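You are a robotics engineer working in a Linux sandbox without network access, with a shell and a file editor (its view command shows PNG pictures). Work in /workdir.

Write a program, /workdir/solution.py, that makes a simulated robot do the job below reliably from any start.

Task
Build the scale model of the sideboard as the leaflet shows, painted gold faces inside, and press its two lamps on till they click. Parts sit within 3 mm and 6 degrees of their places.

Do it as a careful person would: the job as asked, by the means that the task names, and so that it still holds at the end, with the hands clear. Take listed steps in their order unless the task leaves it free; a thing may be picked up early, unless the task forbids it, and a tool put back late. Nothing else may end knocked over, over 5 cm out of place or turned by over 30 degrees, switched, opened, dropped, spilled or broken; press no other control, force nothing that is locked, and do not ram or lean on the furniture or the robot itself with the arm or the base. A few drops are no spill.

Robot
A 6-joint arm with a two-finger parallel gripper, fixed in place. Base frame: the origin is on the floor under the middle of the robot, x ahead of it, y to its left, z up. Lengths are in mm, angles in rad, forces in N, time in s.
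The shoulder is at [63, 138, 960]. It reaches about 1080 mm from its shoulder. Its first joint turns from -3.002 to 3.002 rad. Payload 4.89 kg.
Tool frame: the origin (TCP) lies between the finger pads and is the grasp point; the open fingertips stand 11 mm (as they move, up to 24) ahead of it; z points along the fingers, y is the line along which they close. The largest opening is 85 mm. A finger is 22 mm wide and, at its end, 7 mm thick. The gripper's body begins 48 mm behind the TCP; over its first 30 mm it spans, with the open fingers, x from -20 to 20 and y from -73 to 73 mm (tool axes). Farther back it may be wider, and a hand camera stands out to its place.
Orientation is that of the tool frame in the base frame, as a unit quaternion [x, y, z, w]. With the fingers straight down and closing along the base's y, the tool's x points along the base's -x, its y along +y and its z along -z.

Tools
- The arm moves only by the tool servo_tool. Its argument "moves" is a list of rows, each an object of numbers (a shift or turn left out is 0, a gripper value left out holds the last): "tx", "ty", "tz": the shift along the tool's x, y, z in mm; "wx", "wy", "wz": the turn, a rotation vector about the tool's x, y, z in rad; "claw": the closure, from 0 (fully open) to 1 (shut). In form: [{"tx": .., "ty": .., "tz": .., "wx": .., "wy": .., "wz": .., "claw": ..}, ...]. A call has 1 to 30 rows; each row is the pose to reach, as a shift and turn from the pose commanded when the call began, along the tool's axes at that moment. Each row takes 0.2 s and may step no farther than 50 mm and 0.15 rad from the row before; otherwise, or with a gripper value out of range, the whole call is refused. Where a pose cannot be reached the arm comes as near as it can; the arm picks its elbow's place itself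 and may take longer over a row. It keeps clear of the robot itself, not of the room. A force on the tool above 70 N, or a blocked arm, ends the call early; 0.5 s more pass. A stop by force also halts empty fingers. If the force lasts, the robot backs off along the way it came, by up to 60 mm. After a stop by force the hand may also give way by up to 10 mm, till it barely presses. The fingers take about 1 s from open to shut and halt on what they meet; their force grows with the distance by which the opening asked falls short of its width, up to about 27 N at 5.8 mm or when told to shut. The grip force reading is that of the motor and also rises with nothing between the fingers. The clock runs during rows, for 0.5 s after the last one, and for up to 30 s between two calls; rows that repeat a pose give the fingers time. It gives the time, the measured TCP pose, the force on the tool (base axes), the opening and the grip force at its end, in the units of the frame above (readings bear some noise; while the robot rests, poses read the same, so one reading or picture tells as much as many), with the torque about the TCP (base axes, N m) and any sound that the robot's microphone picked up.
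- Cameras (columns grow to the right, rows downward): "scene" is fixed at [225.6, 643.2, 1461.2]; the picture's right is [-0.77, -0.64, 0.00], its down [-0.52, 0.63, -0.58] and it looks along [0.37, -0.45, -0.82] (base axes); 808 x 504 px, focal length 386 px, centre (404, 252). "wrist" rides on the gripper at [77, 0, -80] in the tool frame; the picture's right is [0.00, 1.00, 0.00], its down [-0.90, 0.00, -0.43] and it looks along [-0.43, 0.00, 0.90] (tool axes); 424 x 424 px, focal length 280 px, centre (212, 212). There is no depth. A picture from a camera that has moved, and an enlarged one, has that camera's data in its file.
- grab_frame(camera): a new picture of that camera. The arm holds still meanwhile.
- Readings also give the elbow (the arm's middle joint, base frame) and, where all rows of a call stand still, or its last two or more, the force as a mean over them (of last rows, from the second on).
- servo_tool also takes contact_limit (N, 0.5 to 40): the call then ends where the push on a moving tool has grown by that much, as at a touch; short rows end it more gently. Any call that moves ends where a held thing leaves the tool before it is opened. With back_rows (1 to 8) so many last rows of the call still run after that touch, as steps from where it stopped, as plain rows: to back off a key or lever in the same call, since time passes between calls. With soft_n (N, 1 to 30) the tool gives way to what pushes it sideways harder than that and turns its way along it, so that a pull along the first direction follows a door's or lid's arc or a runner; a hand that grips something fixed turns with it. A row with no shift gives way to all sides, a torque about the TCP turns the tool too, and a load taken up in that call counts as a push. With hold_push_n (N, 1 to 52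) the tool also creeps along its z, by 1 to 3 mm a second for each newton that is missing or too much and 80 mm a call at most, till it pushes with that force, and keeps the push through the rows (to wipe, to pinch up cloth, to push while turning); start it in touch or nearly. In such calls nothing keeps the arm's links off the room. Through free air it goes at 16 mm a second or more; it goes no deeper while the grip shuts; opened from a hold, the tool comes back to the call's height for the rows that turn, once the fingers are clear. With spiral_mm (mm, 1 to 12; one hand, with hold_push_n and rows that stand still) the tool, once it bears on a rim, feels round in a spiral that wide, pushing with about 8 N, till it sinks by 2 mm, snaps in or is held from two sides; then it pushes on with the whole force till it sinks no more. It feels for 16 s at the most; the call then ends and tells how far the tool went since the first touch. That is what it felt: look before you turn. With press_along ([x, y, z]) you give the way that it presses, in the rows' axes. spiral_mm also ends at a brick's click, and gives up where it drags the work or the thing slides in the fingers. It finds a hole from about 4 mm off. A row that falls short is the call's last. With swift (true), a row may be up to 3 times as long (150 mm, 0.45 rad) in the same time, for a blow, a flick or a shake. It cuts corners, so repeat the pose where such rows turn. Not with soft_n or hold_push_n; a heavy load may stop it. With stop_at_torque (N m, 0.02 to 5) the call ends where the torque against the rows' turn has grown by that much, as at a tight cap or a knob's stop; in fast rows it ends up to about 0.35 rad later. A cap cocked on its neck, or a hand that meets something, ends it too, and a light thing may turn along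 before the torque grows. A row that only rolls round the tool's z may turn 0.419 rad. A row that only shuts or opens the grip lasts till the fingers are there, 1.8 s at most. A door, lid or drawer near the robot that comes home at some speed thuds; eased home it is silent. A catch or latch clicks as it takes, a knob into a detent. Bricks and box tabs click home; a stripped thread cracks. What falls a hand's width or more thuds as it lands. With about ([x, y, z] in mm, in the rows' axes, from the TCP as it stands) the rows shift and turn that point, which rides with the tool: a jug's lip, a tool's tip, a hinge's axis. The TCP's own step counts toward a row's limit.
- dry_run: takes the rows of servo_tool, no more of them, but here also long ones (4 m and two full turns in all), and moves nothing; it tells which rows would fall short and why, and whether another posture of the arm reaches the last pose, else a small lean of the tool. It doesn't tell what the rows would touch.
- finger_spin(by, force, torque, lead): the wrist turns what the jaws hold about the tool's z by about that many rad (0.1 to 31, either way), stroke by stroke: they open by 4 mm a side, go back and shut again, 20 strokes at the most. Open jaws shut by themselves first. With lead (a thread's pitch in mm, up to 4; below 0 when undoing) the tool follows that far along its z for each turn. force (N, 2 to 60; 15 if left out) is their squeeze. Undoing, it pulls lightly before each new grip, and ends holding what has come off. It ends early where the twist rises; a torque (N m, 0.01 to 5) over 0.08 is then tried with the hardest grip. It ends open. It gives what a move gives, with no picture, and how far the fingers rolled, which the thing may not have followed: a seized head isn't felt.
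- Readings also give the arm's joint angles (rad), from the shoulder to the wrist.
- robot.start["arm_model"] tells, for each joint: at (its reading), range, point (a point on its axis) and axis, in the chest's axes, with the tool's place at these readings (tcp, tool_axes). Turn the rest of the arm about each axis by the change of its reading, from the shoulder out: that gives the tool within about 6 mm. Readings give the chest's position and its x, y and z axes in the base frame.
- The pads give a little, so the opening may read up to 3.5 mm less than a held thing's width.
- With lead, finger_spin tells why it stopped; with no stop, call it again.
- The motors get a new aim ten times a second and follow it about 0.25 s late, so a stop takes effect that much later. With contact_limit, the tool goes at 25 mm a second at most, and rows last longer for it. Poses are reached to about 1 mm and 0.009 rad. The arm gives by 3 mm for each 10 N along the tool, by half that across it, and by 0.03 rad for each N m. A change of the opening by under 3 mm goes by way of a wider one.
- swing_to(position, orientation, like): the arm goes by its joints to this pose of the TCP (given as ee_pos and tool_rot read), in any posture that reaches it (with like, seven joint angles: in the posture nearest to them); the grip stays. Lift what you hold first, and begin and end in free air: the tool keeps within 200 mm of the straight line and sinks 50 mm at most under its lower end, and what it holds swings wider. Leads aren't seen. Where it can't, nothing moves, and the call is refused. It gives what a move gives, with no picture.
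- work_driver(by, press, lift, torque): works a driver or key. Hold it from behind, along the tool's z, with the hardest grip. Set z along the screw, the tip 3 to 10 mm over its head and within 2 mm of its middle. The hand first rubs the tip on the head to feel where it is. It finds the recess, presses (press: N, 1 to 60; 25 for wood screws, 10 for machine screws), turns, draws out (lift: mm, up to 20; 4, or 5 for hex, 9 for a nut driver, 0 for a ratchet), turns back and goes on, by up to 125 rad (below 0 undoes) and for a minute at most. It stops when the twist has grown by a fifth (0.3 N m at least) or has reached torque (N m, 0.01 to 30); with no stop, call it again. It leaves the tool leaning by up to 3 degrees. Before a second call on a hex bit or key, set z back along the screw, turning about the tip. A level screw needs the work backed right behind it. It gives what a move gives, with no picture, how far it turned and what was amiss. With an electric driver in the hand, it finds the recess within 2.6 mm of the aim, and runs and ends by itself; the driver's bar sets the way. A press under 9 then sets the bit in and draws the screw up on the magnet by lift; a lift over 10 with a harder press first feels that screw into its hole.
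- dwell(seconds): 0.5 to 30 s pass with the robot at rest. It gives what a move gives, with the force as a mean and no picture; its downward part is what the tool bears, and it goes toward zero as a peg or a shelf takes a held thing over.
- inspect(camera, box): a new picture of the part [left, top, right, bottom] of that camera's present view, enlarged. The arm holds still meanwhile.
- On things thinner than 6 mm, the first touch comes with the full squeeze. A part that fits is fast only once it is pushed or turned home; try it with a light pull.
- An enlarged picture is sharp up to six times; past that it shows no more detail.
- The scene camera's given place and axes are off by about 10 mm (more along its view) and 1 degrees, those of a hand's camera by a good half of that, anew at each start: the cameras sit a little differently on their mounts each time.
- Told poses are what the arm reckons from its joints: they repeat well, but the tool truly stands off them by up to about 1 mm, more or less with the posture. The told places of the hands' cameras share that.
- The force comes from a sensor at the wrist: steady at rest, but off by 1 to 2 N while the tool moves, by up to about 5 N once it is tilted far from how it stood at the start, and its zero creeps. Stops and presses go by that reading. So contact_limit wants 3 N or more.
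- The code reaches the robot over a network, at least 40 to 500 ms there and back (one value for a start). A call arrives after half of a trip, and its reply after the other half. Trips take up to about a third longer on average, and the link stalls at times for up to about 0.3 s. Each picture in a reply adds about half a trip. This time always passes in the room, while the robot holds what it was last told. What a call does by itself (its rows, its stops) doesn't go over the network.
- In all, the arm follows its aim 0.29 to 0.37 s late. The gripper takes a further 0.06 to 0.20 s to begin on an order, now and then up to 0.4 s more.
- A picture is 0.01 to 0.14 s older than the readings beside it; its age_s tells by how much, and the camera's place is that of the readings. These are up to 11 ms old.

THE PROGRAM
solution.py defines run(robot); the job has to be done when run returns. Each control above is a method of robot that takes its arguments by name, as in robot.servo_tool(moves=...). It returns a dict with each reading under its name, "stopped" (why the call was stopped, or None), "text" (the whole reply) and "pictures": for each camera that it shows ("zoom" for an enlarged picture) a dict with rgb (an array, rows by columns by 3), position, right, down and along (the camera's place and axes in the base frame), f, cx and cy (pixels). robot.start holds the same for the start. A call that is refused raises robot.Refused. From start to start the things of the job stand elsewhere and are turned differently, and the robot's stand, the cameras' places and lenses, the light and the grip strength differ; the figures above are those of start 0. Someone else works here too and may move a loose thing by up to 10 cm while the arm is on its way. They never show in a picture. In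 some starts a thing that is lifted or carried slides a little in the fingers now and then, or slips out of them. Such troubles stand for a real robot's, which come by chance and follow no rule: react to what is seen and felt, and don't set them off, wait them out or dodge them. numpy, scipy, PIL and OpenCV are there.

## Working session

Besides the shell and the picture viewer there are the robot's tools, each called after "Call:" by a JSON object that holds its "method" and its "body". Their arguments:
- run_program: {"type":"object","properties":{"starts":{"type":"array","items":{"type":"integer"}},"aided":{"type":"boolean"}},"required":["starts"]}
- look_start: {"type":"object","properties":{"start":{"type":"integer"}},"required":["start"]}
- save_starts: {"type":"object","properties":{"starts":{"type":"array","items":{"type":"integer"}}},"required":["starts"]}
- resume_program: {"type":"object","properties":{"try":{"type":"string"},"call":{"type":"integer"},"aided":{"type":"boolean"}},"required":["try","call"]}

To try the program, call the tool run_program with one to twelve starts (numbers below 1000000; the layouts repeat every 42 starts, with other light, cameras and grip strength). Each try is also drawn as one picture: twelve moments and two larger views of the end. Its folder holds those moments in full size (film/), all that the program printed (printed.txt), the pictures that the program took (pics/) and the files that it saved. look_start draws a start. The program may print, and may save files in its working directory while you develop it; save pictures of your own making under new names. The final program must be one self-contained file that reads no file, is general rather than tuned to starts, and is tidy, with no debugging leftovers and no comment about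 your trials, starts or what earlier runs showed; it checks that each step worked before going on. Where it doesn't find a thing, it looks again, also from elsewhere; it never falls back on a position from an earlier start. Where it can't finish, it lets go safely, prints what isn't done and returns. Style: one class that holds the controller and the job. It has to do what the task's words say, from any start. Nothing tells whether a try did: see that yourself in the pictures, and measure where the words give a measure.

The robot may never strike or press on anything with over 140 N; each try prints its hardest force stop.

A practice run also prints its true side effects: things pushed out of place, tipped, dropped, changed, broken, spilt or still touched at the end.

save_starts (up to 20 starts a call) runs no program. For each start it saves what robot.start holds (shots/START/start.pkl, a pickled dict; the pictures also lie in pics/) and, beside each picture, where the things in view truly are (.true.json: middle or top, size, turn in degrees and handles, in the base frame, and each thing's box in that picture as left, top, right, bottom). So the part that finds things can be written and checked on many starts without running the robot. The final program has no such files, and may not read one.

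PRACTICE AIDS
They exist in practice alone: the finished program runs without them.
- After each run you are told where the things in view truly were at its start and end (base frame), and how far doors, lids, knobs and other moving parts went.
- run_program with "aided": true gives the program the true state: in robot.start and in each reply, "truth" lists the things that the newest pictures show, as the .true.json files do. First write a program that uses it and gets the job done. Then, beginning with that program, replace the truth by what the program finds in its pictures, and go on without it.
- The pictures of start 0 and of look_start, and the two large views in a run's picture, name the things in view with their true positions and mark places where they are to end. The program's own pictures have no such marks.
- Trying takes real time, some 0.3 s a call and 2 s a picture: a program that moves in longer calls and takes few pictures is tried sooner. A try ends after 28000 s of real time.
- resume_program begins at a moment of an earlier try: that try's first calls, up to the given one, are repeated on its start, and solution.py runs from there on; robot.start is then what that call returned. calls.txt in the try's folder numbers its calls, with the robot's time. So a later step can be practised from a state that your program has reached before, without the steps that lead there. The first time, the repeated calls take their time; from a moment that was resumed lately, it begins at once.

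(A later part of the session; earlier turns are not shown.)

```bash
cd /workdir; cat src/f_find.py src/g_plan.py
```

```text
    # ------------------------------------------------------------------ finding a part again

    def study(self, part):
        """Looks closely from two sides at where a part is thought to be; tells whether it is there."""
        views, target = [], self.middle(part)
        distance = 170 + SHAPES[part.kind][0][1][0]
        tilt = 45 if part.kind in PANELS and abs(part.pose[2, 1]) < 0.5 else 25
        for swing in (-50, 50):
            self.go_to_see(target, distance, apply(turn(Z, swing), self.base.pose[:3, 1]), tilt, part)
            views.append(self.without_known_edges(self.shoot(self.around(part, 25)), part))
        self.identify(part, views, ANY_WAY, 2 * self.lookalikes(part.kind, part.pose))
        rays = [unit(self.middle(part) - self.eye(view)[:3, 3]) for view in views] + [part.pose[:3, 0]]
        nearby = [part.pose] + [shift(*length * ray) @ part.pose for ray in rays for length in (-11, -5, 5, 11)]
        part.sure = self.identify(part, views, (4, 4, 4, 4, 4, 4), nearby) > 0.36
        if part.kind == "shelf" and part.pose[2, 2] < 0:
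            part.pose = part.pose @ shift(z=5) @ turn(X, 180)
        if part.kind == "lamp" and part.pose[2, 2] < 0.9:
            part.pose = frame(part.pose[:3, 3], Z, part.pose[:3, 2])
        return part.sure

    def without_known_edges(self, view, part):
        """Damps a view's edges where the hand or things other than the part explain them."""
        known = np.zeros(self.edge_maps(view, 0).shape, np.uint8)
        for thing in self.others(part, self.bench):
            _, pixels, normals = self.seen_edges(view, thing)
            columns, rows = np.round(pixels).astype(int).T
            for neighbour in (-1, 0, 1):
                known[rows, columns, (self.direction_bin(normals) + neighbour) % 12] = 1
        known = cv2.dilate(known, np.ones((5, 5))) | self.cover(view, self.hand_in_view(view))[..., None]
        view.edges = {0: np.where(known, view.edges[0] // 4, view.edges[0])}
        return view

    def settled_poses(self, part, place, count=60000):
        """Random turns and places of a part's middle at which it would come to rest on the known things."""
        cell, origin = 2.0, place[:2] - 320
        relief = np.full((320, 320), self.bench.pose[2, 3], np.float32)
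        tops = list(itertools.starmap(corners_of, self.boxes_of(self.others(part, self.bench))))
        for corners in sorted(tops, key=lambda corners: corners[:, 2].max()):
            cells = ((corners[:, :2] - origin) / cell).astype(np.int32)
            cv2.fillConvexPoly(relief, cv2.convexHull(cells), corners[:, 2].max())
        centre, half = SHAPES[part.kind][0][0][:3, 3], SHAPES[part.kind][0][1]
        points = np.vstack([self.random.permutation(self.skin(SHAPES[part.kind], 10))[:50] - centre,
                            corners_of(np.eye(4), half)]).astype(np.float32)
        turns = Rotation.from_quat(self.random.normal(size=(count, 4))).as_matrix()
        places = place[:2] + self.random.uniform(-150, 150, (count, 2))
        cells, heights = ((places - origin) / cell).astype(np.float32), np.full(count, np.inf)
        for scatter in np.geomspace(0.8, 0.02, 24):
            tried = Rotation.from_rotvec(self.random.normal(0, scatter, (count, 3)) * [1, 1, 0]).as_matrix() @ turns
            x, y, z = (tried[:, axis].astype(np.float32) @ points.T for axis in range(3))
            rest = (relief[(y / cell + cells[:, 1:]).astype(int), (x / cell + cells[:, :1]).astype(int)] - z).max(1)
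            lower = rest < heights
            turns[lower], heights[lower] = tried[lower], rest[lower]
        return turns, np.column_stack([places, heights])

    def edge_guesses(self, part, views, place, count=24):
        """The resting poses round a place whose edges lie best on those in the views."""
        turns, middles = self.settled_poses(part, place)
        centre = SHAPES[part.kind][0][0][:3, 3]
        points, directions = (rows[::len(rows) // 48] for rows in outline(part.kind))
        edges, paints = np.zeros((2, len(turns)))
        for view in views:
            eye, maps = self.eye(view), np.sqrt(self.edge_maps(view, 2.8), dtype=np.float32)
            ranges = self.range_map(view, self.boxes_of(self.others(part)) + self.hand_in_view(view))

            def sight(point):
                """Where each pose puts a point in the picture, and whether it shows there."""
                world = turns @ (point - centre) + middles
                pixels = self.project(view, eye, world)
                index = tuple(np.clip(np.round(pixels), 0, len(view.rgb) - 1).astype(int).T[::-1])
                return pixels, index, np.linalg.norm(world - eye[:3, 3], axis=1) < ranges[index] + 3

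            for point, direction in zip(points, directions):
                pixels, index, shown = sight(point)
                normals = (sight(point + direction)[0] - pixels)[:, ::-1] * [-1, 1]
                edges += shown * maps[(*index, self.direction_bin(normals))]
            for paint, normal, marks in PAINTS[part.kind]:
                picture = self.paint_map(view, paint)
                facing = np.clip(2 * (turns @ normal * unit(eye[:3, 3] - middles)).sum(1), 0, 1)
                paints += facing * sum(shown * picture[index] for _, index, shown in map(sight, marks[::3]))
        scores = edges * (0.4 + 0.6 * np.sqrt(paints / max(paints.max(), 1)))
        scores[middles[:, 2] > self.bench.pose[2, 3] + 170] = 0
        guesses = []
        for _ in range(count):
            best = np.argmax(scores)
            guesses.append(frame(middles[best], turns[best, :, 0], turns[best, :, 2]) @ shift(*-centre))
            alike = np.abs(turns[:, :, 2] @ turns[best, :, 2]) > 0.95
            scores[alike & (np.linalg.norm(middles - middles[best], axis=1) < 10)] = 0
        return guesses

    def rummage(self, part, place):
        """Looks from four sides for a part that lies any old how round a place; tells whether it showed."""
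        views, place = [], np.r_[place[:2], self.bench.pose[2, 3] + 20]
        part.lost = True
        for swing, tilt in ((-65, 24), (0, -12), (65, 24), (0, 35)):
            with contextlib.suppress(Trouble):
                self.go_to_see(place, 300, apply(turn(Z, swing), self.outward(place)), tilt, floor=190)
                views.append(self.without_known_edges(self.shoot(), part))
        if not views:
            return False
        coloured = self.boxes_of(self.others(part, self.bench, self.base)) + self.boxes_of([self.base])[:1]
        for view in views:
            view.novelty = 1 - np.float32(0.5) * self.cover(view, coloured)
        guesses = self.edge_guesses(part, views, place) + self.patch_guesses(part, views, self.grid_round(place, 200, 4))
        guesses += [part.taken_from] + [self.base.pose @ step.seat for step in self.steps if step.part is part]
        guesses = [pose for _, best in self.rank(part, views, ANY_WAY, guesses)[:6]
                   for pose in self.lookalikes(part.kind, best)]
        part.lost = self.identify(part, views, ANY_WAY, guesses) < 0.18
        return not part.lost

    def locate(self, part):
        """Finds a part: where it was last seen, then round there, then all over the bench."""
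        last = self.middle(part)
        if not part.lost and self.study(part):
            return
        places = [apply(self.base.pose, [x, y, 0]) for x in (-360, -120, 120, 360) for y in (-80, 150)]
        for place in [last] + sorted(places, key=lambda place: np.linalg.norm(place - last)):
            if self.rummage(part, place) and self.study(part):
                return
        part.pose, part.lost = shift(*last), True
        raise Trouble(f"the {part.kind} is not to be found")

    def follow_base(self, view):
        """Lets a sight of the base draw the model's pose towards it; tells whether the base is still there."""
        before = self.base.pose
        shown = len(self.seen_edges(view, self.base)[0])
        score = self.track(self.base, view, (0.6, 0.6, 0.05, 0.01, 0.01, 0.3), (5, 5, 0.05, 0.01, 0.01, 1.5))
        move = to_twist(inv(before) @ self.base.pose)
        gain = (score > 0.58) * (0.5 if np.linalg.norm(move[:2]) < 1.6 else 0.9)
        self.base.pose, after = before, before @ from_twist(gain * move)
        for thing in self.built:
            thing.pose = after @ inv(before) @ thing.pose
        return score > 0.35 or shown < 80

    def find_model(self):
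        """Finds the model again after it has been moved."""
        self.go_to_see(self.middle(self.base), 360, tilt=25, floor=230)
        self.fit(self.built, [self.shoot()], (110, 110, 0.05, 0.01, 0.01, 30), tries=24000)
        self.go_to_see(self.middle(self.base), 260, tilt=25, floor=190)
        if not all(self.follow_base(self.shoot()) for _ in range(2)):
            raise Trouble("the model is not where it was")

    # ------------------------------------------------------------------ planning a move

    def room(self, part, pose, hold, entries=()):
        """The least room for the hand that grips a part at this pose, opens there and comes by these entries."""
        tool = pose @ (hold.pose if entries else hold.approach)
        opened = [tool @ shift(z=-STAND_OFF * share) for share in (1, 0.6, 0.3, 0)]
        shut = [tool, shift(z=35) @ tool] + [pose @ entry @ hold.pose for entry in entries]
        for width in (hold.width, hold.opening):
            points, margins = self.hand_cloud(width)
            if (apply(tool, points)[:, 2] - margins).min() < self.bench.pose[2, 3] + 0.5:
                return -np.inf
        if self.reach_margin(*opened, *shut) < 0:
            return -np.inf
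        boxes, least = self.boxes_of(self.others(part, self.bench)), np.inf
        if part.kind == "top" and pose[2, 3] > self.bench.pose[2, 3] + DECK + PANEL_HEIGHT - 4:
            shut = shut[1:]
        for tools, width in ((opened, hold.opening), (shut, hold.width)):
            for probe in tools:
                least = min(least, self.clearance(probe, self.hand_cloud(width), boxes))
                if least < 0.5:
                    return -np.inf
        return least

    def usable_holds(self, part):
        """The holds that can take a part from where it is, each with the room that it has."""
        rooms = [(hold, self.room(part, part.pose, hold)) for hold in holds(part.kind)
                 if (part.pose @ hold.approach)[2, 2] < -0.45]
        return [(hold, room) for hold, room in rooms if room > 0]

    def best_move(self, part, usable, targets):
        """The best pair of a hold and a target, each target being (things, pose from the first, entries)."""
        best, best_worth = None, -np.inf
        for (hold, room), target in itertools.product(usable, targets):
            things, place, entries = target
            pose = things[0].pose @ place
            tool = pose @ hold.pose
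            if min(room, 6) - hold.cost <= best_worth or tool[2, 2] > -0.3:
                continue
            strain = (6 * max(0, 0.3 - self.reach_margin(part.pose @ hold.approach, tool))
                      + 0.3 * abs(self.joints_for(tool)[5]))
            if min(room, 6) - hold.cost - strain > best_worth:
                worth = min(room, 6, self.room(part, pose, hold, entries)) - hold.cost - strain
                if worth > best_worth:
                    best, best_worth = (hold, target), worth
        return best

    def stands(self, part):
        """The free slots in which a panel can be stood upright."""
        free = [(rack, slot) for rack, slot in self.slots if part.kind in RACK_SLOTS[rack.kind][0]
                and all(np.linalg.norm(other.pose[:3, 3] - slot[:3, 3]) > 25 for other in self.others(part, rack))]
        return [([rack], inv(rack.pose) @ slot @ turn(Z, spin), [shift(z=TAB + 5)])
                for rack, slot in free for spin in (0, 180)]

    def perches(self, part):
        return [([self.base], perch, [inv(perch) @ shift(z=12) @ perch]) for perch in PERCHES if part.kind == "back panel"]

    def rests(self, part):
        """Places on the bare bench where a part can be laid down, the roomiest and nearest first."""
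        places, skin = np.array(self.bare_spots), self.skin(SHAPES[part.kind], 6)
        boxes = self.boxes_of(self.others(part, self.bench))
        stretch = np.abs(np.linalg.norm((places - SHOULDER)[:, :2], axis=1) - 600)
        costs = (0.1 * np.linalg.norm(places - self.middle(part), axis=1) + 0.3 * np.maximum(stretch - 120, 0)
                 - self.distance(places + 10 * Z, boxes, 90.0))
        sides = [turn(X, tilt) for tilt in LYING_TILTS.get(part.kind, (0,))]
        for spot, yaw, side in itertools.product(places[np.argsort(costs)[:90:6]], range(0, 360, 30), sides):
            rest = side @ inv(SHAPES[part.kind][0][0])
            pose = shift(*spot - apply(rest, skin)[:, 2].min() * Z) @ turn(Z, yaw) @ rest
            if self.distance(apply(pose, skin), boxes).min() > 20:
                yield [self.bench], inv(self.bench.pose) @ pose, [inv(pose) @ shift(z=12) @ pose]

    @staticmethod
    @contextlib.contextmanager
    def imagined(part, pose):
        """Lets a part be at another pose for a while."""
        real, part.pose = part.pose, pose
        try:
            yield
        finally:
            part.pose = real

    def next_move(self, part, seat, usable, direct=True):
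        """The hold and the target that take a part to its seat, or else upright into a rack or onto a perch."""
        seats = [(self.built, seat @ turn(Z, spin), ENTRIES[part.kind]) for spin in SPINS.get(part.kind, (0,))]
        steady = [(hold, room) for hold, room in usable if direct and hold.approach is hold.pose]
        return (self.best_move(part, steady, seats) or self.best_move(part, usable, self.stands(part))
                or self.best_move(part, usable, self.perches(part)))

    def plan(self, part, seat, direct=True):
        """The next move for a part; if need be, first to a place on the bench from which there is one."""
        usable = [(self.hold, 6)] if self.held else self.usable_holds(part)
        move = self.next_move(part, seat, usable, direct)
        if move or not usable:
            return move
        moves = filter(None, (self.best_move(part, usable, [target]) for target in self.rests(part)))
        for hold, target in itertools.islice(moves, 60):
            with self.imagined(part, self.bench.pose @ target[1]):
                if self.next_move(part, seat, self.usable_holds(part)):
                    return hold, target
        return None
```

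```bash
cd /workdir; cat src/h_hands.py
```

```text
    # ------------------------------------------------------------------ taking and placing

    def confirm(self, part, spread):
        """Measures a part from where the hand stands, and makes sure that it has not been moved."""
        seen_at, view = part.pose, self.shoot(self.around(part, 15))
        if self.fit([part], [view], (spread, spread, 0.05, 0.05, 0.05, 0.7 * spread)) < 0.36:
            part.pose, part.sure = seen_at, False
            raise Trouble(f"the {part.kind} is no longer where it was")

    def take(self, part, hold):
        """Goes over a part, looks whether it is still there, grips it and lifts it."""
        near = hold.approach @ shift(z=-STAND_OFF)
        overs = [shift(z=z) @ part.pose @ near for z in (70, 45, 20, 0)]
        self.travel(next(pose for pose in overs if self.reach_margin(pose) >= 0), hold.opening)
        self.confirm(part, 6)
        part.sure = False
        if self.feel(part.pose @ near, 5):
            raise Trouble(f"something is in the way to the {part.kind}")
        self.confirm(part, 2)
        goal, part.taken_from = part.pose @ hold.approach, part.pose
        self.feel(goal, 5)
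        if np.linalg.norm(self.tool[:3, 3] - goal[:3, 3]) < 3.5:
            if hold.approach is not hold.pose:
                self.slide(shift(z=45) @ self.tool, 4, width=0)
            self.set_width(0)
        if abs(self.width - hold.width) > 3:
            self.let_go(hold)
            raise Trouble(f"the fingers missed the {part.kind}")
        view = self.shoot(self.around(part, 15))
        self.held, self.hold = part, hold
        self.square_grasp(inv(self.tool) @ part.pose if hold.approach is hold.pose else inv(hold.pose))
        self.measure_grasp(view, 2, 0.05, 0.05)
        if any(self.feel(pose, 15) for pose in self.way_up(part)):
            self.let_go(hold)
            raise Trouble(f"the {part.kind} is caught")

    def way_up(self, part):
        """The tool's poses that lift the gripped part, first drawing it out from under whatever hangs over it."""
        boxes, skin = self.boxes_of(self.others(part, self.bench)), apply(part.pose, self.skin(SHAPES[part.kind], 3))
        skin, sky = skin[self.distance(skin, boxes) > 0.5], self.tool[:3, 3] + 1e6 * Z
        asides = [length * apply(turn(Z, yaw) @ frame(np.zeros(3), self.base.pose[:3, 0], Z), X)
                  for length in (8, 20, 35, 55) for yaw in range(0, 360, 45)]
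        if self.hidden(sky, skin, boxes, 2.0).any():
            for aside in asides:
                if (not self.hidden(sky, skin + aside, boxes, 0.0).any()
                        and all(self.distance(skin + share * aside, boxes).min() > 0 for share in (0.25, 0.5, 0.75))):
                    return [shift(*aside + z * Z) @ self.tool for z in (1, 35)]
        return [shift(z=35) @ self.tool]

    def square_grasp(self, grasp):
        """Sets the held part's pose in the tool frame, squarely between the pads."""
        twist = to_twist(grasp @ self.hold.pose) * [1, 0, 1, 0, 1, 0]
        if self.held.kind == "lamp":
            axis = inv(self.hold.pose)[:3, 2], grasp[:3, 2]
            twist[4] = np.arctan2(np.cross(*axis)[1], axis[0] @ axis[1])
            twist[:3] = (grasp[:3, 3] - apply(from_twist(twist * [0, 0, 0, 0, 1, 0]), inv(self.hold.pose)[:3, 3])) * [1, 0, 1]
        self.grasp = from_twist(twist) @ inv(self.hold.pose)
        self.set_tool(self.tool)

    def measure_grasp(self, view, across, down, tilt):
        """Fits the held part, which may have slid this far across and down between the pads, and tilted."""
        level = np.cross(self.tool[:3, 1], Z)
        about = frame(self.tool[:3, 3], level, np.cross(level, self.tool[:3, 1]))
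        far = np.array([across, 0.3, down, 0.05, tilt, 0.05])
        score = self.track(self.held, view, np.minimum(far, [0.5, 1, 1.5, 1, 3, 1]), far, about)
        self.square_grasp(inv(self.tool) @ self.held.pose)
        self.upright_in_hand = self.tool[2, :3]
        return score

    def watch_grasp(self, slip):
        """Looks how the held part sits now. It slides downward, whichever way that was in the hand.

        A panel seen edge on shows little but how far it slid.
        """
        view = self.shoot(self.around(self.held, 15))
        if self.held.kind in PANELS and self.hold.width < 10:
            self.measure_grasp(view, 0.05, slip, 0.05)
        else:
            across = 0.5 + slip * np.linalg.norm(self.upright_in_hand - self.tool[2, :3])
            self.measure_grasp(view, min(across, slip), slip, 1.5 * slip)

    def aim(self, pose):
        """Brings the held part to a pose as exactly as the arm can; tells whether the way was free."""
        for _ in range(3):
            if self.feel(pose @ inv(self.grasp), 5):
                return False
            self.watch_grasp(9)
            if (np.abs((inv(pose) @ self.held.pose)[:3, 3]) < [0.6, 0.6, 2]).all():
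                break
        return True

    def let_go(self, hold):
        self.held = None
        self.set_width(hold.opening)
        self.feel(self.tool @ shift(z=-STAND_OFF), 12)

    def push_down(self, force, poses=None, **options):
        self.send(poses or [self.tool] * 6, hold_push_n=force, press_along=list(map(float, -self.tool[2, :3])), **options)

    def push_home(self, part, goal, hole):
        """Lowers the held part to its goal; on the rim of a hole it feels round. Tells whether it is in."""
        def height():
            return part.pose[2, 3] - goal[2, 3]

        clicks, lamp = self.clicks, hole and part.kind == "lamp"
        self.feel(shift(z=-height() - (3 if lamp else 0.5)) @ self.tool, 6)
        if hole and self.clicks == clicks and height() > {"top": 7, "lamp": 4}.get(part.kind, 3):
            self.push_down(10, spiral_mm=3.5)
        if lamp and self.clicks == clicks:
            self.push_down(18)
            self.watch_grasp(9)
        return self.clicks > clicks or -5 < height() < (4 if lamp else 7)

    def put(self, part, target):
        """Carries the held part to a target, feels it in and lets go."""
        things, place, entries = target
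        for _ in range(2):
            self.travel(shift(z=30) @ things[0].pose @ place @ entries[0] @ inv(self.grasp))
            self.watch_grasp(14)
            if things[0] is not self.base or self.follow_base(self.shoot()):
                break
            self.find_model()
        hole = part.kind != "shelf" and things[0] is not self.bench and place[2, 2] > 0.9
        for aside in ((0, 0), (1, 0), (-1, 0), (0, -1)):
            goal = things[0].pose @ place @ shift(*aside)
            if not self.aim(goal @ entries[0]):
                raise Trouble(f"something is in the way of the {part.kind}")
            path = [self.tool] + [goal @ entry @ inv(self.grasp) for entry in entries[1:]]
            done = len(list(itertools.takewhile(lambda pose: not self.feel(pose, 6), path[1:])))
            if done == len(path) - 1 and (not hole or not done or self.aim(goal @ entries[-1])):
                if self.push_home(part, goal, hole):
                    return self.let_go(self.hold)
            for pose in reversed(path[:done + 1]):
                self.feel(pose, 15)
        raise Trouble(f"the {part.kind} does not go in")

    def fingertips_on(self, part, way):
        """The tool pose with the shut fingertips on a part and room to go along a way; None if there is none."""
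        skin = apply(part.pose, self.skin(SHAPES[part.kind], 3))
        point = self.middle(part) - way / 5
        point[2] = skin[np.linalg.norm(skin[:, :2] - point[:2], axis=1) < 13, 2].max()
        boxes, cloud = self.boxes_of(self.others(part)), self.hand_cloud(0)
        pads = np.concatenate([corners_of(*pad) for pad in hand_boxes(0)[:2]])
        for lean, yaw, roll in itertools.product((0, 15, 28, 40, 50), range(0, 360, 15), range(0, 360, 90)):
            tool = frame(np.zeros(3), apply(turn(Z, yaw), self.outward(point)), -Z) @ turn(Y, lean) @ turn(Z, roll)
            tips = apply(tool, pads)
            tool = shift(*point - tips[tips[:, 2] < tips[:, 2].min() + 0.1].mean(0)) @ tool
            tools = [tool, shift(z=40) @ tool, shift(*way) @ tool]
            if self.reach_margin(*tools) > 0 and all(self.clearance(probe, cloud, boxes) > 2 for probe in tools):
                return tool
        return None

    def touch(self, part, tool):
        part.sure = False
        if tool is None:
            part.dead_ends.append(self.middle(part))
            part.lost = True
            raise Trouble(f"the fingers cannot get at the {part.kind}")
        self.travel(shift(z=40) @ tool, 0)
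        self.feel(shift(z=-10) @ tool, 4)

    def press(self, part):
        """Presses on a part that stands over its place but is not home."""
        self.touch(part, self.fingertips_on(part, np.zeros(3)))
        self.push_down(35 if part.kind == "lamp" else 10)
        self.feel(shift(z=30) @ self.tool, 15)

    def free_ways(self, part):
        """The shifts by which a part can slide over the bench, first those that end roomy, near and in easy reach."""
        boxes = self.boxes_of(self.others(part, self.bench))
        skin = apply(part.pose, self.skin(SHAPES[part.kind], 5)) + 2.5 * Z
        tightest, ways = min(self.distance(skin, boxes).min(), 1) - 1, []
        for heading in (apply(turn(Z, yaw), X) for yaw in range(0, 360, 15)):
            ways += itertools.takewhile(
                lambda way: self.distance(skin + way, boxes).min() > tightest and self.on_bench(self.middle(part) + way),
                (length * heading for length in range(15, 181, 15)))
        return sorted(ways, key=lambda way: 0.12 * np.linalg.norm(way) - self.distance(skin + way, boxes).mean()
                      + 0.3 * max(0, np.linalg.norm((self.middle(part) + way - SHOULDER)[:2]) - 830))

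    def drag(self, part, seat):
        """Slides a part that cannot be gripped where it lies, under the fingertips, towards where it can be."""
        def helps(way):
            with self.imagined(part, shift(*way) @ part.pose):
                return self.plan(part, seat) is not None

        ways, tool = self.free_ways(part)[:60:3], None
        for way in itertools.chain(filter(helps, ways), ways):
            stroke = unit(way) * min(np.linalg.norm(way), 45)
            if (tool := self.fingertips_on(part, stroke)) is not None:
                break
        self.touch(part, tool)
        self.push_down(6)
        self.push_down(6, self.between(self.tool, shift(*stroke) @ self.tool, 3))
        part.pose = shift(*0.6 * stroke) @ part.pose
        self.feel(shift(z=30) @ self.tool, 15)

    def on_bench(self, point):
        """Whether a point is over bare bench or among the kit, well away from the bench's edge."""
        safe = np.array(self.bare_spots + [thing.pose[:3, 3] for thing in self.of_kind("base", *RACKS)])[:, :2]
        return cv2.pointPolygonTest(cv2.convexHull(safe.astype(np.float32)), tuple(map(float, point[:2])), True) > -10
```

```bash
cd /workdir; cat src/b_arm.py
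```

```text
class SideboardBuilder:
    """Drives the arm, keeps a model of the bench and does the job."""

    def __init__(self, robot):
        self.robot = robot
        self.things = []
        self.held = None
        self.hold = None
        self.grasp = None
        self.upright_in_hand = -Z
        self.mount_error = np.eye(4)
        self.white = {}
        self.clicks = 0
        self.random = np.random.default_rng(0)
        self.reading_bias = np.zeros(3)
        self.take_reading(robot.start)
        self.tool = self.measured
        self.whole_view = self.make_view(robot.start["pictures"]["wrist"], "wrist")
        self.bench = self.add("bench", shift(z=BENCH_HEIGHT))
        self.base = None
        self.built = []
        self.steps = [SimpleNamespace(kind=kind, seat=seat, part=None, done=False, tries=0, failures=0, presses=0,
                                      clicks=0) for kind, seat in STEPS]
        self.slots = []
        self.bare_spots = []

    # ------------------------------------------------------------------ world model

    def add(self, kind, pose):
        """A new thing. It is sure once it has been seen well where it is, and lost while it may be anywhere."""
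        thing = SimpleNamespace(kind=kind, pose=pose, taken_from=pose, sure=False, lost=False, dead_ends=[])
        self.things.append(thing)
        return thing

    def of_kind(self, *kinds):
        return [thing for thing in self.things if thing.kind in kinds]

    @staticmethod
    def boxes_of(things):
        return [(thing.pose @ pose, half) for thing in things for pose, half in SHAPES[thing.kind]]

    @staticmethod
    def middle(thing):
        return apply(thing.pose, SHAPES[thing.kind][0][0][:3, 3])

    def others(self, *left_out):
        return [thing for thing in self.things if not thing.lost and all(thing is not other for other in left_out)]

    @staticmethod
    def skin(boxes, spacing):
        """Points all over the surfaces of boxes."""
        points = []
        for pose, half in boxes:
            axes = [np.linspace(-h, h, int(np.ceil(2 * h / spacing)) + 1) for h in half]
            grid = np.stack(np.meshgrid(*axes), -1).reshape(-1, 3)
            points.append(apply(pose, grid[(np.abs(grid) > half - 1e-6).any(1)]))
        return np.concatenate(points)

    @staticmethod
    def distance(points, boxes, enough=40.0):
        """Each point's signed distance to the nearest box, up to `enough`."""
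        nearest = np.full(len(points), enough)
        low, high = points.min(0) - enough, points.max(0) + enough
        for pose, half in boxes:
            span = np.abs(pose[:3, :3]) @ half
            if (pose[:3, 3] - span < high).all() and (pose[:3, 3] + span > low).all():
                out = np.abs((points - pose[:3, 3]) @ pose[:3, :3]) - half
                gap = np.sqrt((np.maximum(out, 0) ** 2).sum(1)) + np.minimum(out.max(1), 0)
                nearest = np.minimum(nearest, gap)
        return nearest

    @functools.cache
    def hand_cloud(self, width):
        """Points of the hand in the tool frame, and the margin that each wants."""
        boxes = hand_boxes(width)
        fine, coarse = self.skin(boxes[:4], 4.5), self.skin(boxes[4:], 12)
        return np.concatenate([fine, coarse]), np.r_[np.zeros(len(fine)), np.full(len(coarse), 5.0)]

    def loaded_cloud(self, width):
        points, margins = self.hand_cloud(round(width))
        if not self.held:
            return points, margins
        load = apply(self.grasp, self.skin(SHAPES[self.held.kind], 5))
        return np.concatenate([points, load]), np.r_[margins, np.zeros(len(load))]

    def clearance(self, tool, cloud, boxes):
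        """The least room that the hand and the wrist have at this tool pose."""
        points, margins = cloud
        wrist = tool[:3, 3] - HAND_LENGTH * tool[:3, 2]
        first = self.first_joint(wrist)
        side = np.array([-np.sin(first), np.cos(first), 0])
        second = wrist + WRIST_OFFSET * unit(np.cross(side, tool[:3, 2]))
        housings = np.array([wrist, (wrist + second) / 2, second, second - SIDE_OFFSET * side])
        return min((self.distance(apply(tool, points), boxes) - margins).min(),
                   self.distance(housings, boxes, 120.0).min() - 75)

    # ------------------------------------------------------------------ kinematics

    @staticmethod
    def first_joint(wrist):
        x, y, _ = wrist - SHOULDER
        return np.arctan2(y, x) - np.arcsin(min(1.0, SIDE_OFFSET / np.hypot(x, y)))

    def joints_for(self, tool):
        """The six joint angles of a tool pose; a stretched arm if it is out of reach."""
        x, z = tool[:3, 0], tool[:3, 2]
        wrist = tool[:3, 3] - HAND_LENGTH * z
        first = self.first_joint(wrist)
        ahead, side = turn(Z, np.degrees(first))[:3, :2].T
        fifth_axis = unit(np.cross(side, z))
        fourth = wrist + WRIST_OFFSET * fifth_axis - SHOULDER
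        out, up = fourth @ ahead, fourth[2]
        bend = (out ** 2 + up ** 2 - UPPER_ARM ** 2 - FOREARM ** 2) / (2 * UPPER_ARM * FOREARM)
        elbow = np.arccos(np.clip(bend, -1, 1))
        lean = np.arctan2(out, up) - np.arctan2(FOREARM * np.sin(elbow), UPPER_ARM + FOREARM * np.cos(elbow))
        pitch = np.arctan2(fifth_axis[2], -fifth_axis @ ahead)
        roll = np.arctan2(np.cross(fifth_axis, x) @ z, fifth_axis @ x)
        return np.array([first, lean, elbow, lean + elbow - pitch, np.arccos(np.clip(z @ side, -1, 1)), roll])

    @staticmethod
    def tool_for(joints):
        q = np.degrees(joints)
        return (shift(*SHOULDER) @ turn(Z, q[0]) @ turn(Y, q[1]) @ shift(0, SIDE_OFFSET, UPPER_ARM)
                @ turn(Y, q[2]) @ shift(z=FOREARM) @ turn(Y, -q[3]) @ shift(WRIST_OFFSET)
                @ turn(X, 90 - q[4]) @ turn(Y, 180) @ turn(Z, q[5]) @ shift(z=HAND_LENGTH))

    def reach_margin(self, *tools):
        """How far (rad) the joints stay inside their comfortable ranges at these poses."""
        joints = np.array([self.joints_for(tool) for tool in tools])
        return np.minimum(joints - JOINT_LOW, JOINT_HIGH - joints).min()

    @staticmethod
    def outward(point):
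        """The level direction away from the robot at a point."""
        return unit((point - SHOULDER) * [1, 1, 0])

    # ------------------------------------------------------------------ motion

    def take_reading(self, reading):
        self.reading = reading
        self.width = reading["width"]
        self.clicks += any(sound in str(reading.get("heard")) for sound in ("snap", "click"))
        self.measured = shift(*(np.array(reading["ee_pos"]) + self.reading_bias))
        self.measured[:3, :3] = Rotation.from_quat(reading["tool_rot"]).as_matrix()

    def set_tool(self, tool):
        self.tool = tool
        if self.held:
            self.held.pose = tool @ self.grasp

    def send(self, poses, width=None, **options):
        """One servo call through these poses. Returns why it stopped early, or None."""
        names = ("tx", "ty", "tz", "wx", "wy", "wz")
        rows = [dict(zip(names, map(float, to_twist(inv(self.tool) @ pose)))) for pose in poses]
        if width is not None:
            for row in rows:
                row["claw"] = float(np.clip(1 - width / OPEN, 0, 1))
        try:
            self.take_reading(self.robot.servo_tool(moves=rows, **options))
        except self.robot.Refused as refusal:
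            raise Trouble(f"a move was refused: {refusal}") from refusal
        stopped = self.reading["stopped"]
        if not stopped and "out of reach" in self.reading["text"]:
            stopped = "out of reach"
        astray = np.linalg.norm(self.measured[:3, 3] - poses[-1][:3, 3]) > 4
        self.set_tool(self.measured if stopped or astray else poses[-1])
        if self.held and width is None and self.width < self.hold.width - 3.5:
            part, self.held = self.held, None
            part.sure, part.lost = False, True
            raise Trouble(f"the {part.kind} slipped out of the fingers")
        return stopped

    @staticmethod
    def between(start, goal, step, angle=0.11):
        """Evenly spaced poses along the straight way, ending with the goal."""
        twist = to_twist(inv(start) @ goal)
        count = int(np.ceil(max(np.linalg.norm(twist[:3]) / step, np.linalg.norm(twist[3:]) / angle, 0.1)))
        return [start @ from_twist(twist * i / count) for i in range(1, count + 1)]

    def follow(self, poses, width=None, **options):
        """Runs through closely spaced poses, in as many calls as that takes."""
        while poses:
            turned = [np.linalg.norm(to_twist(inv(self.tool) @ pose)[3:]) > 1.6 for pose in poses[:30]]
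            count = turned.index(True) if any(turned) else 30
            first = self.between(self.tool, poses[0], 48, 0.14)
            stopped = self.send(first + poses[1:count + 1 - len(first)], width, **options)
            if stopped:
                return stopped
            poses = poses[max(1, count + 1 - len(first)):]
        return None

    def slide(self, goal, step=25, width=None, **options):
        return self.follow(self.between(self.tool, goal, step), width, **options)

    def feel(self, goal, limit):
        """Slides to the goal in the arm's own smallest steps (1 mm, half a degree) and stops at a touch."""
        point = self.grasp[:3, 3] if self.held else np.zeros(3)
        move, half_degree = inv(self.tool) @ goal, np.radians(0.5)
        twist = np.r_[np.zeros(3), np.round(to_twist(move)[3:] / half_degree) * half_degree]
        twist[:3] = np.round(apply(move, point) - apply(from_twist(twist), point))
        return self.slide(self.tool @ from_twist(twist), 5, contact_limit=limit) if twist.any() else None

    def set_width(self, width):
        self.send([self.tool], width)

    def route(self, start, goal, height, pull):
        """Up from the start, over by the joints, down to the goal."""
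        corners = [shift(*(Z * (height - pose[2, 3]) - pull * self.outward(pose[:3, 3]))) @ pose
                   for pose in (start, goal)]
        if self.reach_margin(*corners) < -0.05:
            return None
        first, last = (self.joints_for(corner) for corner in corners)
        for count in range(1, 120):
            over = [self.tool_for(first + (last - first) * i / count) for i in range(count + 1)]
            if all(len(self.between(a, b, 40)) == 1 for a, b in zip(over, over[1:])):
                break
        poses = self.between(start, corners[0], 30) + over[1:] + self.between(corners[1], goal, 25)
        return [pose for before, pose in zip([start] + poses, poses) if not np.allclose(before, pose, atol=1e-3)]

    def travel(self, goal, width=None):
        """Takes the hand and its load to the goal along the lowest route with room to spare."""
        boxes = self.boxes_of(self.others(self.held))
        cloud = self.loaded_cloud(max(self.width, width or 0))
        ends = [(pose[:3, 3], self.clearance(pose, cloud, boxes)) for pose in (self.tool, goal)]
        height = max(self.tool[2, 3], goal[2, 3])
        if np.linalg.norm((goal - self.tool)[:2, 3]) > 40:
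            hanging = min((cloud[0] @ pose[2, :3]).min() for pose in (self.tool, goal))
            height = max(height, self.bench.pose[2, 3] + SHADE_TOP + 12 - hanging)
        best, best_spare = None, -np.inf
        for rise, pull in itertools.product((0, 35, 70, 120, 190), (0, 50, 110)):
            poses = self.route(self.tool, goal, height + rise, pull)
            if poses is None:
                continue
            spare = 0.0
            for before, pose in zip([self.tool] + poses, poses):
                for probe in self.between(before, pose, 20):
                    wanted = min([22] + [room - 2 + 0.15 * np.linalg.norm(probe[:3, 3] - end) for end, room in ends])
                    spare = min(spare, self.clearance(probe, cloud, boxes) - wanted)
                if spare < best_spare:
                    break
            if spare > best_spare:
                best, best_spare = poses, spare
            if spare >= 0:
                break
        if best is None or best_spare < -15:
            raise Trouble("no free way for the hand")
        stopped = self.follow(best or [goal], width)
        if stopped:
            raise Trouble(f"the arm was stopped on its way: {stopped}")
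```

```bash
cd /workdir; cat src/c_eyes.py src/d_fit.py
```

```text
    # ------------------------------------------------------------------ pictures

    def make_view(self, picture, camera):
        told = frame(picture["position"], np.array(picture["right"]), np.array(picture["along"]))
        return SimpleNamespace(rgb=picture["rgb"].astype(np.float32), told=told, camera=camera, width=self.width,
                               f=picture["f"], centre=np.array([picture["cx"], picture["cy"]]) - 0.5, novelty=1.0)

    def eye(self, view):
        """The camera's true pose for a view."""
        return view.told @ self.mount_error if view.camera == "wrist" else view.told

    @staticmethod
    def project(view, eye, points):
        local = (points - eye[:3, 3]) @ eye[:3, :3]
        return view.centre + view.f * local[..., :2] / np.maximum(local[..., 2:], 1.0)

    def around(self, thing, border):
        """The corners of a thing's boxes, grown by a border."""
        return np.concatenate([corners_of(pose, half + border) for pose, half in self.boxes_of([thing])])

    def shoot(self, points=None):
        """A picture of the hand camera; enlarged round these points, if any are given."""
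        size = len(self.whole_view.rgb)
        half = size / 2
        if points is not None:
            pixels = np.clip(self.project(self.whole_view, self.tool @ CAMERA_MOUNT @ self.mount_error, points), 0, size)
            half = np.clip(np.ptp(pixels, axis=0).max() / 2, size / 10, size / 2)
        if half > 0.45 * size:
            picture = self.robot.grab_frame(camera="wrist")["pictures"]["wrist"]
        else:
            middle = np.clip((pixels.min(0) + pixels.max(0)) / 2, half, size - half)
            area = [int(edge) for edge in np.r_[middle - half, middle + half]]
            picture = self.robot.inspect(camera="wrist", box=area)["pictures"]["zoom"]
        view = self.make_view(picture, "wrist")
        self.set_tool(view.told @ inv(CAMERA_MOUNT))
        self.reading_bias = self.tool[:3, 3] - np.array(self.reading["ee_pos"])
        self.measured = self.tool
        return view

    @staticmethod
    def free_way(origin, points, boxes, slack):
        """The share of the way from the origin to each point that runs clear of the boxes, shrunk by the slack."""
        share = np.ones(len(points))
        for pose, half in boxes:
            start = (origin - pose[:3, 3]) @ pose[:3, :3]
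            way = (points - origin) @ pose[:3, :3]
            way[np.abs(way) < 1e-9] = 1e-9
            a, b = (slack - half - start) / way, (half - slack - start) / way
            enter, leave = np.minimum(a, b).max(1), np.maximum(a, b).min(1)
            share = np.where((enter < leave) & (leave > 0), np.minimum(share, enter), share)
        return share

    def hidden(self, origin, points, boxes, slack):
        """Which points lie in or behind a box, seen from the origin."""
        return self.free_way(origin, points, boxes, slack) < 1

    def range_map(self, view, boxes):
        """For each pixel, how far it is from the camera to the nearest box."""
        eye, size = self.eye(view), len(view.rgb)
        pixels = spots(np.arange(0.5, size, 2), np.arange(0.5, size, 2), 0)[:, 1::-1]
        rays = unit(np.column_stack([pixels - view.centre, np.full(len(pixels), view.f)]))
        ranges = 2000 * self.free_way(eye[:3, 3], apply(eye, 2000 * rays), boxes, 1.0)
        return cv2.resize(ranges.reshape(int(np.sqrt(len(ranges))), -1), (size, size), interpolation=cv2.INTER_NEAREST)

    def hand_in_view(self, view):
        """The boxes of the hand that may cover a part of the picture."""
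        if view.camera != "wrist":
            return []
        tool = view.told @ inv(CAMERA_MOUNT)
        return [(tool @ pose, half) for pose, half in hand_boxes(view.width)[:11]]

    def cover(self, view, boxes):
        """The mask of the pixels that these boxes cover."""
        mask = np.zeros(view.rgb.shape[:2], np.uint8)
        for pose, half in boxes:
            corners = np.clip(self.project(view, self.eye(view), corners_of(pose, half + 2)), -9000, 9000)
            cv2.fillConvexPoly(mask, cv2.convexHull(corners.astype(np.int32)), 1)
        return mask

    def viewpoint(self, target, distance, heading, tilt, rise=8):
        """The tool pose whose camera sees the target from this heading and tilt (degrees off upright).

        The target then lies `rise` degrees above the picture's middle, clear of the fingers.
        """
        along = np.sin(np.radians(tilt)) * heading - np.cos(np.radians(tilt)) * Z
        camera = frame(target - distance * along, np.cross(heading, -Z), along) @ turn(X, -rise)
        return camera @ inv(CAMERA_MOUNT @ self.mount_error)

    def go_to_see(self, target, distance, heading=None, tilt=22, of=None, floor=0):
        """Goes to the free viewpoint nearest to the one asked for, at least `floor` over the bench."""
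        heading = self.outward(target) if heading is None else heading
        boxes = self.boxes_of(self.others(self.held))
        screens = self.boxes_of(self.others(self.held, self.bench, of)) if of else []
        cloud = self.loaded_cloud(self.width if self.held else OPEN)
        choices = itertools.product((0, 20, -20, 45, -45, 75, -75, 110, -110, 180),
                                    (0, 10, -10, -20, 20, 30, 40, 55), (1, 1.2, 1.5, 1.9))
        for swing, lean, scale in sorted(choices, key=lambda c: abs(c[0]) / 2 + abs(c[1]) + 50 * c[2]):
            tool = self.viewpoint(target, distance * scale, apply(turn(Z, swing), heading), tilt + lean)
            if (tilt + lean < 70 and tool[2, 3] > BENCH_HEIGHT + floor and self.reach_margin(tool) > 0.05
                    and not self.hidden((tool @ CAMERA_MOUNT)[:3, 3], target[None], screens, 2)[0]
                    and self.clearance(tool, cloud, boxes) > 25):
                return self.travel(tool, None if self.held else OPEN)
        raise Trouble("no place to look from")

    # ------------------------------------------------------------------ finding things by colour

    def colours(self, view):
        """Maps of redness, yellowness and brightness against the bench's grey."""
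        if not hasattr(view, "colours"):
            level = np.log(cv2.GaussianBlur(view.rgb, (0, 0), 0.7) + 8)
            maps = np.dstack([level[..., 0] - level[..., 1], level[..., 1] - level[..., 2], level[..., 1]])
            lit = maps[maps[..., 2] > np.percentile(maps[..., 2], 40)]
            dull = lit[lit[:, 1] < np.percentile(lit[:, 1], 60)]
            grey = np.median(dull, axis=0)
            grey[:2] = self.white.get(view.camera, grey[:2])
            view.grey, view.colours = grey, (maps - grey).astype(np.float32)
        return view.colours

    def paint_map(self, view, paint):
        """How much each pixel looks like a paint, from 0 to 1."""
        def ramp(values, none, full):
            return np.clip((values - none) / (full - none), 0, 1)

        red, yellow, light = cv2.split(self.colours(view))
        warm = ramp(yellow + red, 0.12, 0.26) * ramp(red, 0.0, 0.07)
        gold = warm * ramp(yellow - 2 * red, -0.02, 0.06)
        green = ramp(red, 0.03, -0.04) * ramp(yellow - 2 * red, 0.03, 0.12)
        cream = ramp(light, 0.05, 0.2) * ramp(yellow, 0.0, 0.035) * ramp(yellow, 0.16, 0.1)
        maps = {"warm": warm, "gold": gold, "wood": warm - gold, "green": green, "warm on green": warm - green,
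                "coloured": np.maximum(warm, green), "sheen": np.maximum(green, ramp(red, -0.01, -0.035)),
                "cream": cream, "shaded cream": np.maximum(cream, warm * ramp(yellow, 0.28, 0.22)),
                "bare": ramp(np.abs(light), 0.35, 0.25) * ramp(np.hypot(red, yellow), 0.04, 0.025),
                "paper": ramp(light, 0.02, 0.14) * ramp(np.abs(yellow), 0.06, 0.03)}
        return maps[paint] * view.novelty

    def likeness(self, thing, views):
        """How well the paints that the views show on a thing agree with its kind, from 0 to 1."""
        shares = []
        for paint, normal, points in PAINTS.get(thing.kind, []):
            values = []
            for view in views:
                squarely = unit(apply(inv(thing.pose), self.eye(view)[:3, 3]) - points) @ normal > 0.35
                shown = apply(thing.pose, points[self.in_sight(view, thing, points) & squarely])
                columns, rows = np.round(self.project(view, self.eye(view), shown)).astype(int).T
                values.extend(self.paint_map(view, paint)[rows, columns] if len(shown) else [])
            if len(values) > 2:
                shares.append(np.mean(values))
        return float(np.mean(shares)) if shares else float(thing.kind not in PAINTS)

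    def plan_view(self, views, paint, grid, height, without=()):
        """A paint's map of the level plane at this height over the bench, as the views agree on it."""
        points = np.dstack([grid[0], grid[1], np.full(grid[0].shape, self.bench.pose[2, 3] + height)])
        layers = []
        for view in views:
            eye = self.eye(view)
            picture = self.paint_map(view, paint).copy()
            picture[self.cover(view, self.hand_in_view(view) + self.boxes_of(without)) > 0] = np.nan
            pixels = self.project(view, eye, points).astype(np.float32)
            layers.append(cv2.remap(picture, pixels[..., 0], pixels[..., 1], cv2.INTER_LINEAR, borderValue=np.nan))
        layers = np.sort(layers, axis=0)
        seen = np.isfinite(layers).sum(0)
        return np.take_along_axis(layers, (np.maximum(seen - 1, 0) // 2)[None], 0)[0]

    @staticmethod
    def match_patch(plan, grid, length, breadth, count):
        """The poses of the best patches of this size in a plan view that have less paint all round them."""
        cell, ring = grid[0][0, 1] - grid[0][0, 0], max(10, breadth / 8)
        seen = np.isfinite(plan).astype(np.float32)
        plan = np.nan_to_num(plan).astype(np.float32)
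        reach = int(np.hypot(length / 2 + ring, breadth / 2 + ring) / cell) + 1
        dx, dy = np.meshgrid(*[np.arange(-reach, reach + 1) * cell] * 2)
        yaws, scores = np.arange(0, 180, 4 if length > 150 else 9), []
        for c, s in zip(np.cos(np.radians(yaws)), np.sin(np.radians(yaws))):
            x, y = np.abs(c * dx + s * dy) - length / 2, np.abs(c * dy - s * dx) - breadth / 2
            zones = [(x < 0) & (y < 0), (x > 0) & (x < ring) & (y < 0), (y > 0) & (y < ring) & (x < 0)]
            kernels = [(zone / zone.sum()).astype(np.float32) for zone in zones]
            inside, ends, sides = (cv2.filter2D(plan, -1, k, borderType=cv2.BORDER_CONSTANT)
                                   / np.maximum(cv2.filter2D(seen, -1, k, borderType=cv2.BORDER_CONSTANT), 0.7)
                                   for k in kernels)
            scores.append(inside - (ends + sides) / 2)
        scores, found = np.array(scores), []
        while len(found) < count and scores.max() > 0.2:
            layer, row, column = np.unravel_index(np.argmax(scores), scores.shape)
            found.append(shift(grid[0][row, column], grid[1][row, column]) @ turn(Z, yaws[layer]))
            near = np.hypot(grid[0] - grid[0][row, column], grid[1] - grid[1][row, column]) < 0.6 * breadth
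            alike = np.abs((yaws - yaws[layer] + 90) % 180 - 90) < (50 if length != breadth else 180)
            scores[alike[:, None, None] & near] = 0
        return found

    @staticmethod
    def grid_round(middle, half, cell):
        steps = np.arange(-half, half + cell / 2, cell)
        return np.meshgrid(middle[0] + steps, middle[1] + steps)

    # ------------------------------------------------------------------ fitting things to their edges

    @staticmethod
    def edge_maps(view, blur):
        """For twelve directions, how surely (0 to 255) an edge runs through each pixel, smeared by `blur` pixels."""
        if not hasattr(view, "edges"):
            smooth = cv2.GaussianBlur(view.rgb, (0, 0), 0.9)
            light = smooth.mean(2, keepdims=True) + 50
            gx, gy = (cv2.Sobel(smooth, -1, i, 1 - i) / (8 * light) for i in (1, 0))
            xx, xy, yy = (gx * gx).sum(2), (gx * gy).sum(2), (gy * gy).sum(2)
            ceiling = cv2.dilate(xx + yy, np.ones((3, 3))) + 4 * np.median(xx + yy) + 0.018 ** 2
            angles = np.radians(np.arange(12, dtype=np.float32) * 15)
            across = [xx * np.cos(a) ** 2 + xy * np.sin(2 * a) + yy * np.sin(a) ** 2 for a in angles]
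            maps = np.dstack([np.maximum(6 * power - 5 * (xx + yy), 0) / ceiling for power in across])
            view.edges = {0: np.round(255 * np.minimum(maps, 1)).astype(np.uint8)}
        if blur not in view.edges:
            view.edges[blur] = cv2.GaussianBlur(view.edges[0], (0, 0), blur)
        return view.edges[blur]

    def in_sight(self, view, thing, points):
        """Which of these points of a thing a view shows."""
        eye, world = self.eye(view), apply(thing.pose, points)
        pixels = self.project(view, eye, world)
        shown = ((pixels > 3) & (pixels < np.array(view.rgb.shape[1::-1]) - 4)).all(1)
        shown &= (world - eye[:3, 3]) @ eye[:3, 2] > 20
        for boxes, slack in ((self.boxes_of([thing]), 0.3), (self.boxes_of(self.others(thing)), 1.0),
                             (self.hand_in_view(view), -0.3)):
            shown[shown] = ~self.hidden(eye[:3, 3], world[shown], boxes, slack)
        return shown

    def seen_edges(self, view, thing):
        """The thing's edge points that a view shows, their pixels and the edges' normals there."""
        points, directions = outline(thing.kind)
        shown = self.in_sight(view, thing, points)
        points, directions = points[shown], directions[shown]
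        here, there = (self.project(view, self.eye(view), apply(thing.pose, p)) for p in (points, points + directions))
        return points, here, unit(there - here + 1e-9)[:, ::-1] * [-1, 1]

    def edge_offsets(self, view, pixels, normals, reach):
        """How far along its normal the nearest clear edge is from each pixel; NaN where there is none."""
        steps = np.arange(-reach - 1.5, reach + 1.6, 0.25)
        spots = pixels[:, None] + steps[:, None] * normals[:, None]
        sideways = (normals[:, ::-1] * [-1, 1])[:, None]
        profile = np.mean([cv2.remap(view.rgb, (spots + aside * sideways).astype(np.float32), None, cv2.INTER_LINEAR,
                                     borderMode=cv2.BORDER_REPLICATE) for aside in (-2, -1, 0, 1, 2)], axis=0)
        slope = 4 * np.linalg.norm(gaussian_filter1d(profile, 2.5, axis=1, order=1, mode="nearest"), axis=2)
        before, middle, after = slope[:, 5:-7], slope[:, 6:-6], slope[:, 7:-5]
        steps = steps[6:-6]
        clear = (middle >= before) & (middle > after) & (middle > 0.016 * (profile.mean((1, 2))[:, None] + 50))
        best = np.argmax(clear * np.sqrt(middle) * np.exp(-(steps / reach) ** 2), axis=1)
        before, middle, after, clear = (a[np.arange(len(best)), best] for a in (before, middle, after, clear))
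        nudge = 0.125 * (before - after) / np.minimum(before - 2 * middle + after, -1e-6)
        return np.where(clear, steps[best] + nudge, np.nan)

    def agreement(self, things, views):
        """The share of these things' edges in sight that the pictures bear out."""
        scores = [np.zeros(12)]
        for view, thing in itertools.product(views, things):
            _, pixels, normals = self.seen_edges(view, thing)
            columns, rows = np.round(pixels).astype(int).T
            scores.append(np.minimum(self.edge_maps(view, 0)[rows, columns, self.direction_bin(normals)] / 128, 1))
        return float(np.concatenate(scores).mean())

    @staticmethod
    def direction_bin(normals):
        return np.round(np.degrees(np.arctan2(normals[..., 1], normals[..., 0])) / 15).astype(int) % 12

    @staticmethod
    def rarity(normals):
        """Weights that let a few edge points count against many that all run another way."""
        alike = (np.abs(normals @ normals.T) > 0.9).mean(1)
        return np.minimum(0.5 / alike, 4) ** 0.75

    def scan(self, things, views, spread, about, tries):
        """The twist, in units of the spread, at which the things' edges lie best on those in the pictures."""
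        sights = []
        for view, thing in itertools.product(views, things):
            points, _, normals = self.seen_edges(view, thing)
            if len(points):
                weights = np.cumsum(self.rarity(normals))
                some = np.searchsorted(weights, np.linspace(0, weights[-1], min(len(points), 40 + 120 // len(views))))
                sights.append((view, apply(inv(about) @ thing.pose, points[some]), self.direction_bin(normals[some])))
        guesses = self.random.uniform(-1, 1, (tries, 6))
        guesses[0] = 0
        for scatter in (0.15, 0.09, 0.05, 0.03, 0.02):
            twists = guesses * spread
            turns = Rotation.from_rotvec(twists[:, 3:]).as_matrix().transpose(0, 2, 1)
            scores = np.zeros(len(guesses))
            for view, points, bins in sights:
                eye = inv(about) @ self.eye(view)
                pixels = self.project(view, eye, points @ turns + twists[:, None, :3])
                smear = scatter * spread[:3].max() * view.f / np.linalg.norm(eye[:3, 3])
                maps = self.edge_maps(view, 0.7 * 2 ** int(np.clip(np.log2(smear + 1e-9), 0, 3)))
                pixels = np.clip(np.round(pixels), 0, np.array(maps.shape[1::-1]) - 1).astype(int)
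                scores += maps[pixels[..., 1], pixels[..., 0], bins].sum(1)
            elite = guesses[np.argsort(-scores * (1 - 0.02 * (guesses ** 2).sum(1)))[:tries // 40]]
            brood = np.repeat(elite, 14, axis=0)
            guesses = np.vstack([elite, np.clip(brood + self.random.normal(0, scatter, brood.shape), -1, 1)])
        return guesses[0]

    def fit(self, things, views, spread, about=None, tries=1600, mount_spread=None):
        """Moves things as one onto their edges in the pictures and returns how well they then agree.

        The spread tells how far off they may be: three shifts (mm) and three turns (degrees) in the
        frame `about`. With a mount_spread, the hand camera's error is fitted along with them.
        """
        if about is None:
            about = frame(self.middle(things[0]), things[0].pose[:3, 0] + 1e-6 * Y, Z)
        spread = np.r_[spread, [] if mount_spread is None else mount_spread]
        spread = spread * np.resize(np.repeat([1, np.pi / 180], 3), len(spread))
        starts, mount = [inv(about) @ thing.pose for thing in things], self.mount_error
        guess = np.zeros(len(spread))

        def move(scaled):
            twists = scaled * spread
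            moved = about @ from_twist(twists[:6])
            for thing, start in zip(things, starts):
                thing.pose = moved @ start
            if mount_spread is not None:
                self.mount_error = mount @ from_twist(twists[6:])

        def misses(scaled, sights):
            move(scaled)
            return np.concatenate([((self.project(view, self.eye(view), apply(thing.pose, points)) - found)
                                    * normals).sum(1) for view, thing, points, found, normals in sights])

        if tries:
            guess[:6] = self.scan(things, views, spread[:6], about, tries)
        for reach in (3, 2.5, 2, 1.5, 1.5):
            move(guess)
            sights = []
            for view, thing in itertools.product(views, things):
                points, pixels, normals = self.seen_edges(view, thing)
                if len(points):
                    offsets = self.edge_offsets(view, pixels, normals, reach)
                    ok = np.isfinite(offsets)
                    sights.append((view, thing, points[ok], (pixels + offsets[:, None] * normals)[ok], normals[ok]))
            if not sights:
                break
            miss = misses(guess, sights)
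            slopes = np.column_stack([(misses(guess + step, sights) - miss) / 0.01 for step in 0.01 * np.eye(len(guess))])
            step = np.zeros(len(guess))
            for _ in range(4):
                weighted = slopes.T / (1 + ((miss + slopes @ step) / (reach / 3)) ** 2)
                step = -np.linalg.solve(weighted @ slopes + 6 * np.eye(len(guess)), weighted @ miss + 6 * guess)
            guess += step
        move(guess)
        return self.agreement(things, views)

    def track(self, thing, view, near, far, about=None):
        """Fits a thing close to where it is thought to be, and farther off only if that is clearly better."""
        start, results = thing.pose, []
        for spread, tries, bonus in ((near, 0, 0.06), (far, 3200, 0)):
            thing.pose = start
            score = self.fit([thing], [view], spread, about, tries)
            results.append((score + bonus, score, thing.pose))
        _, score, thing.pose = max(results, key=lambda result: result[0])
        return score
```

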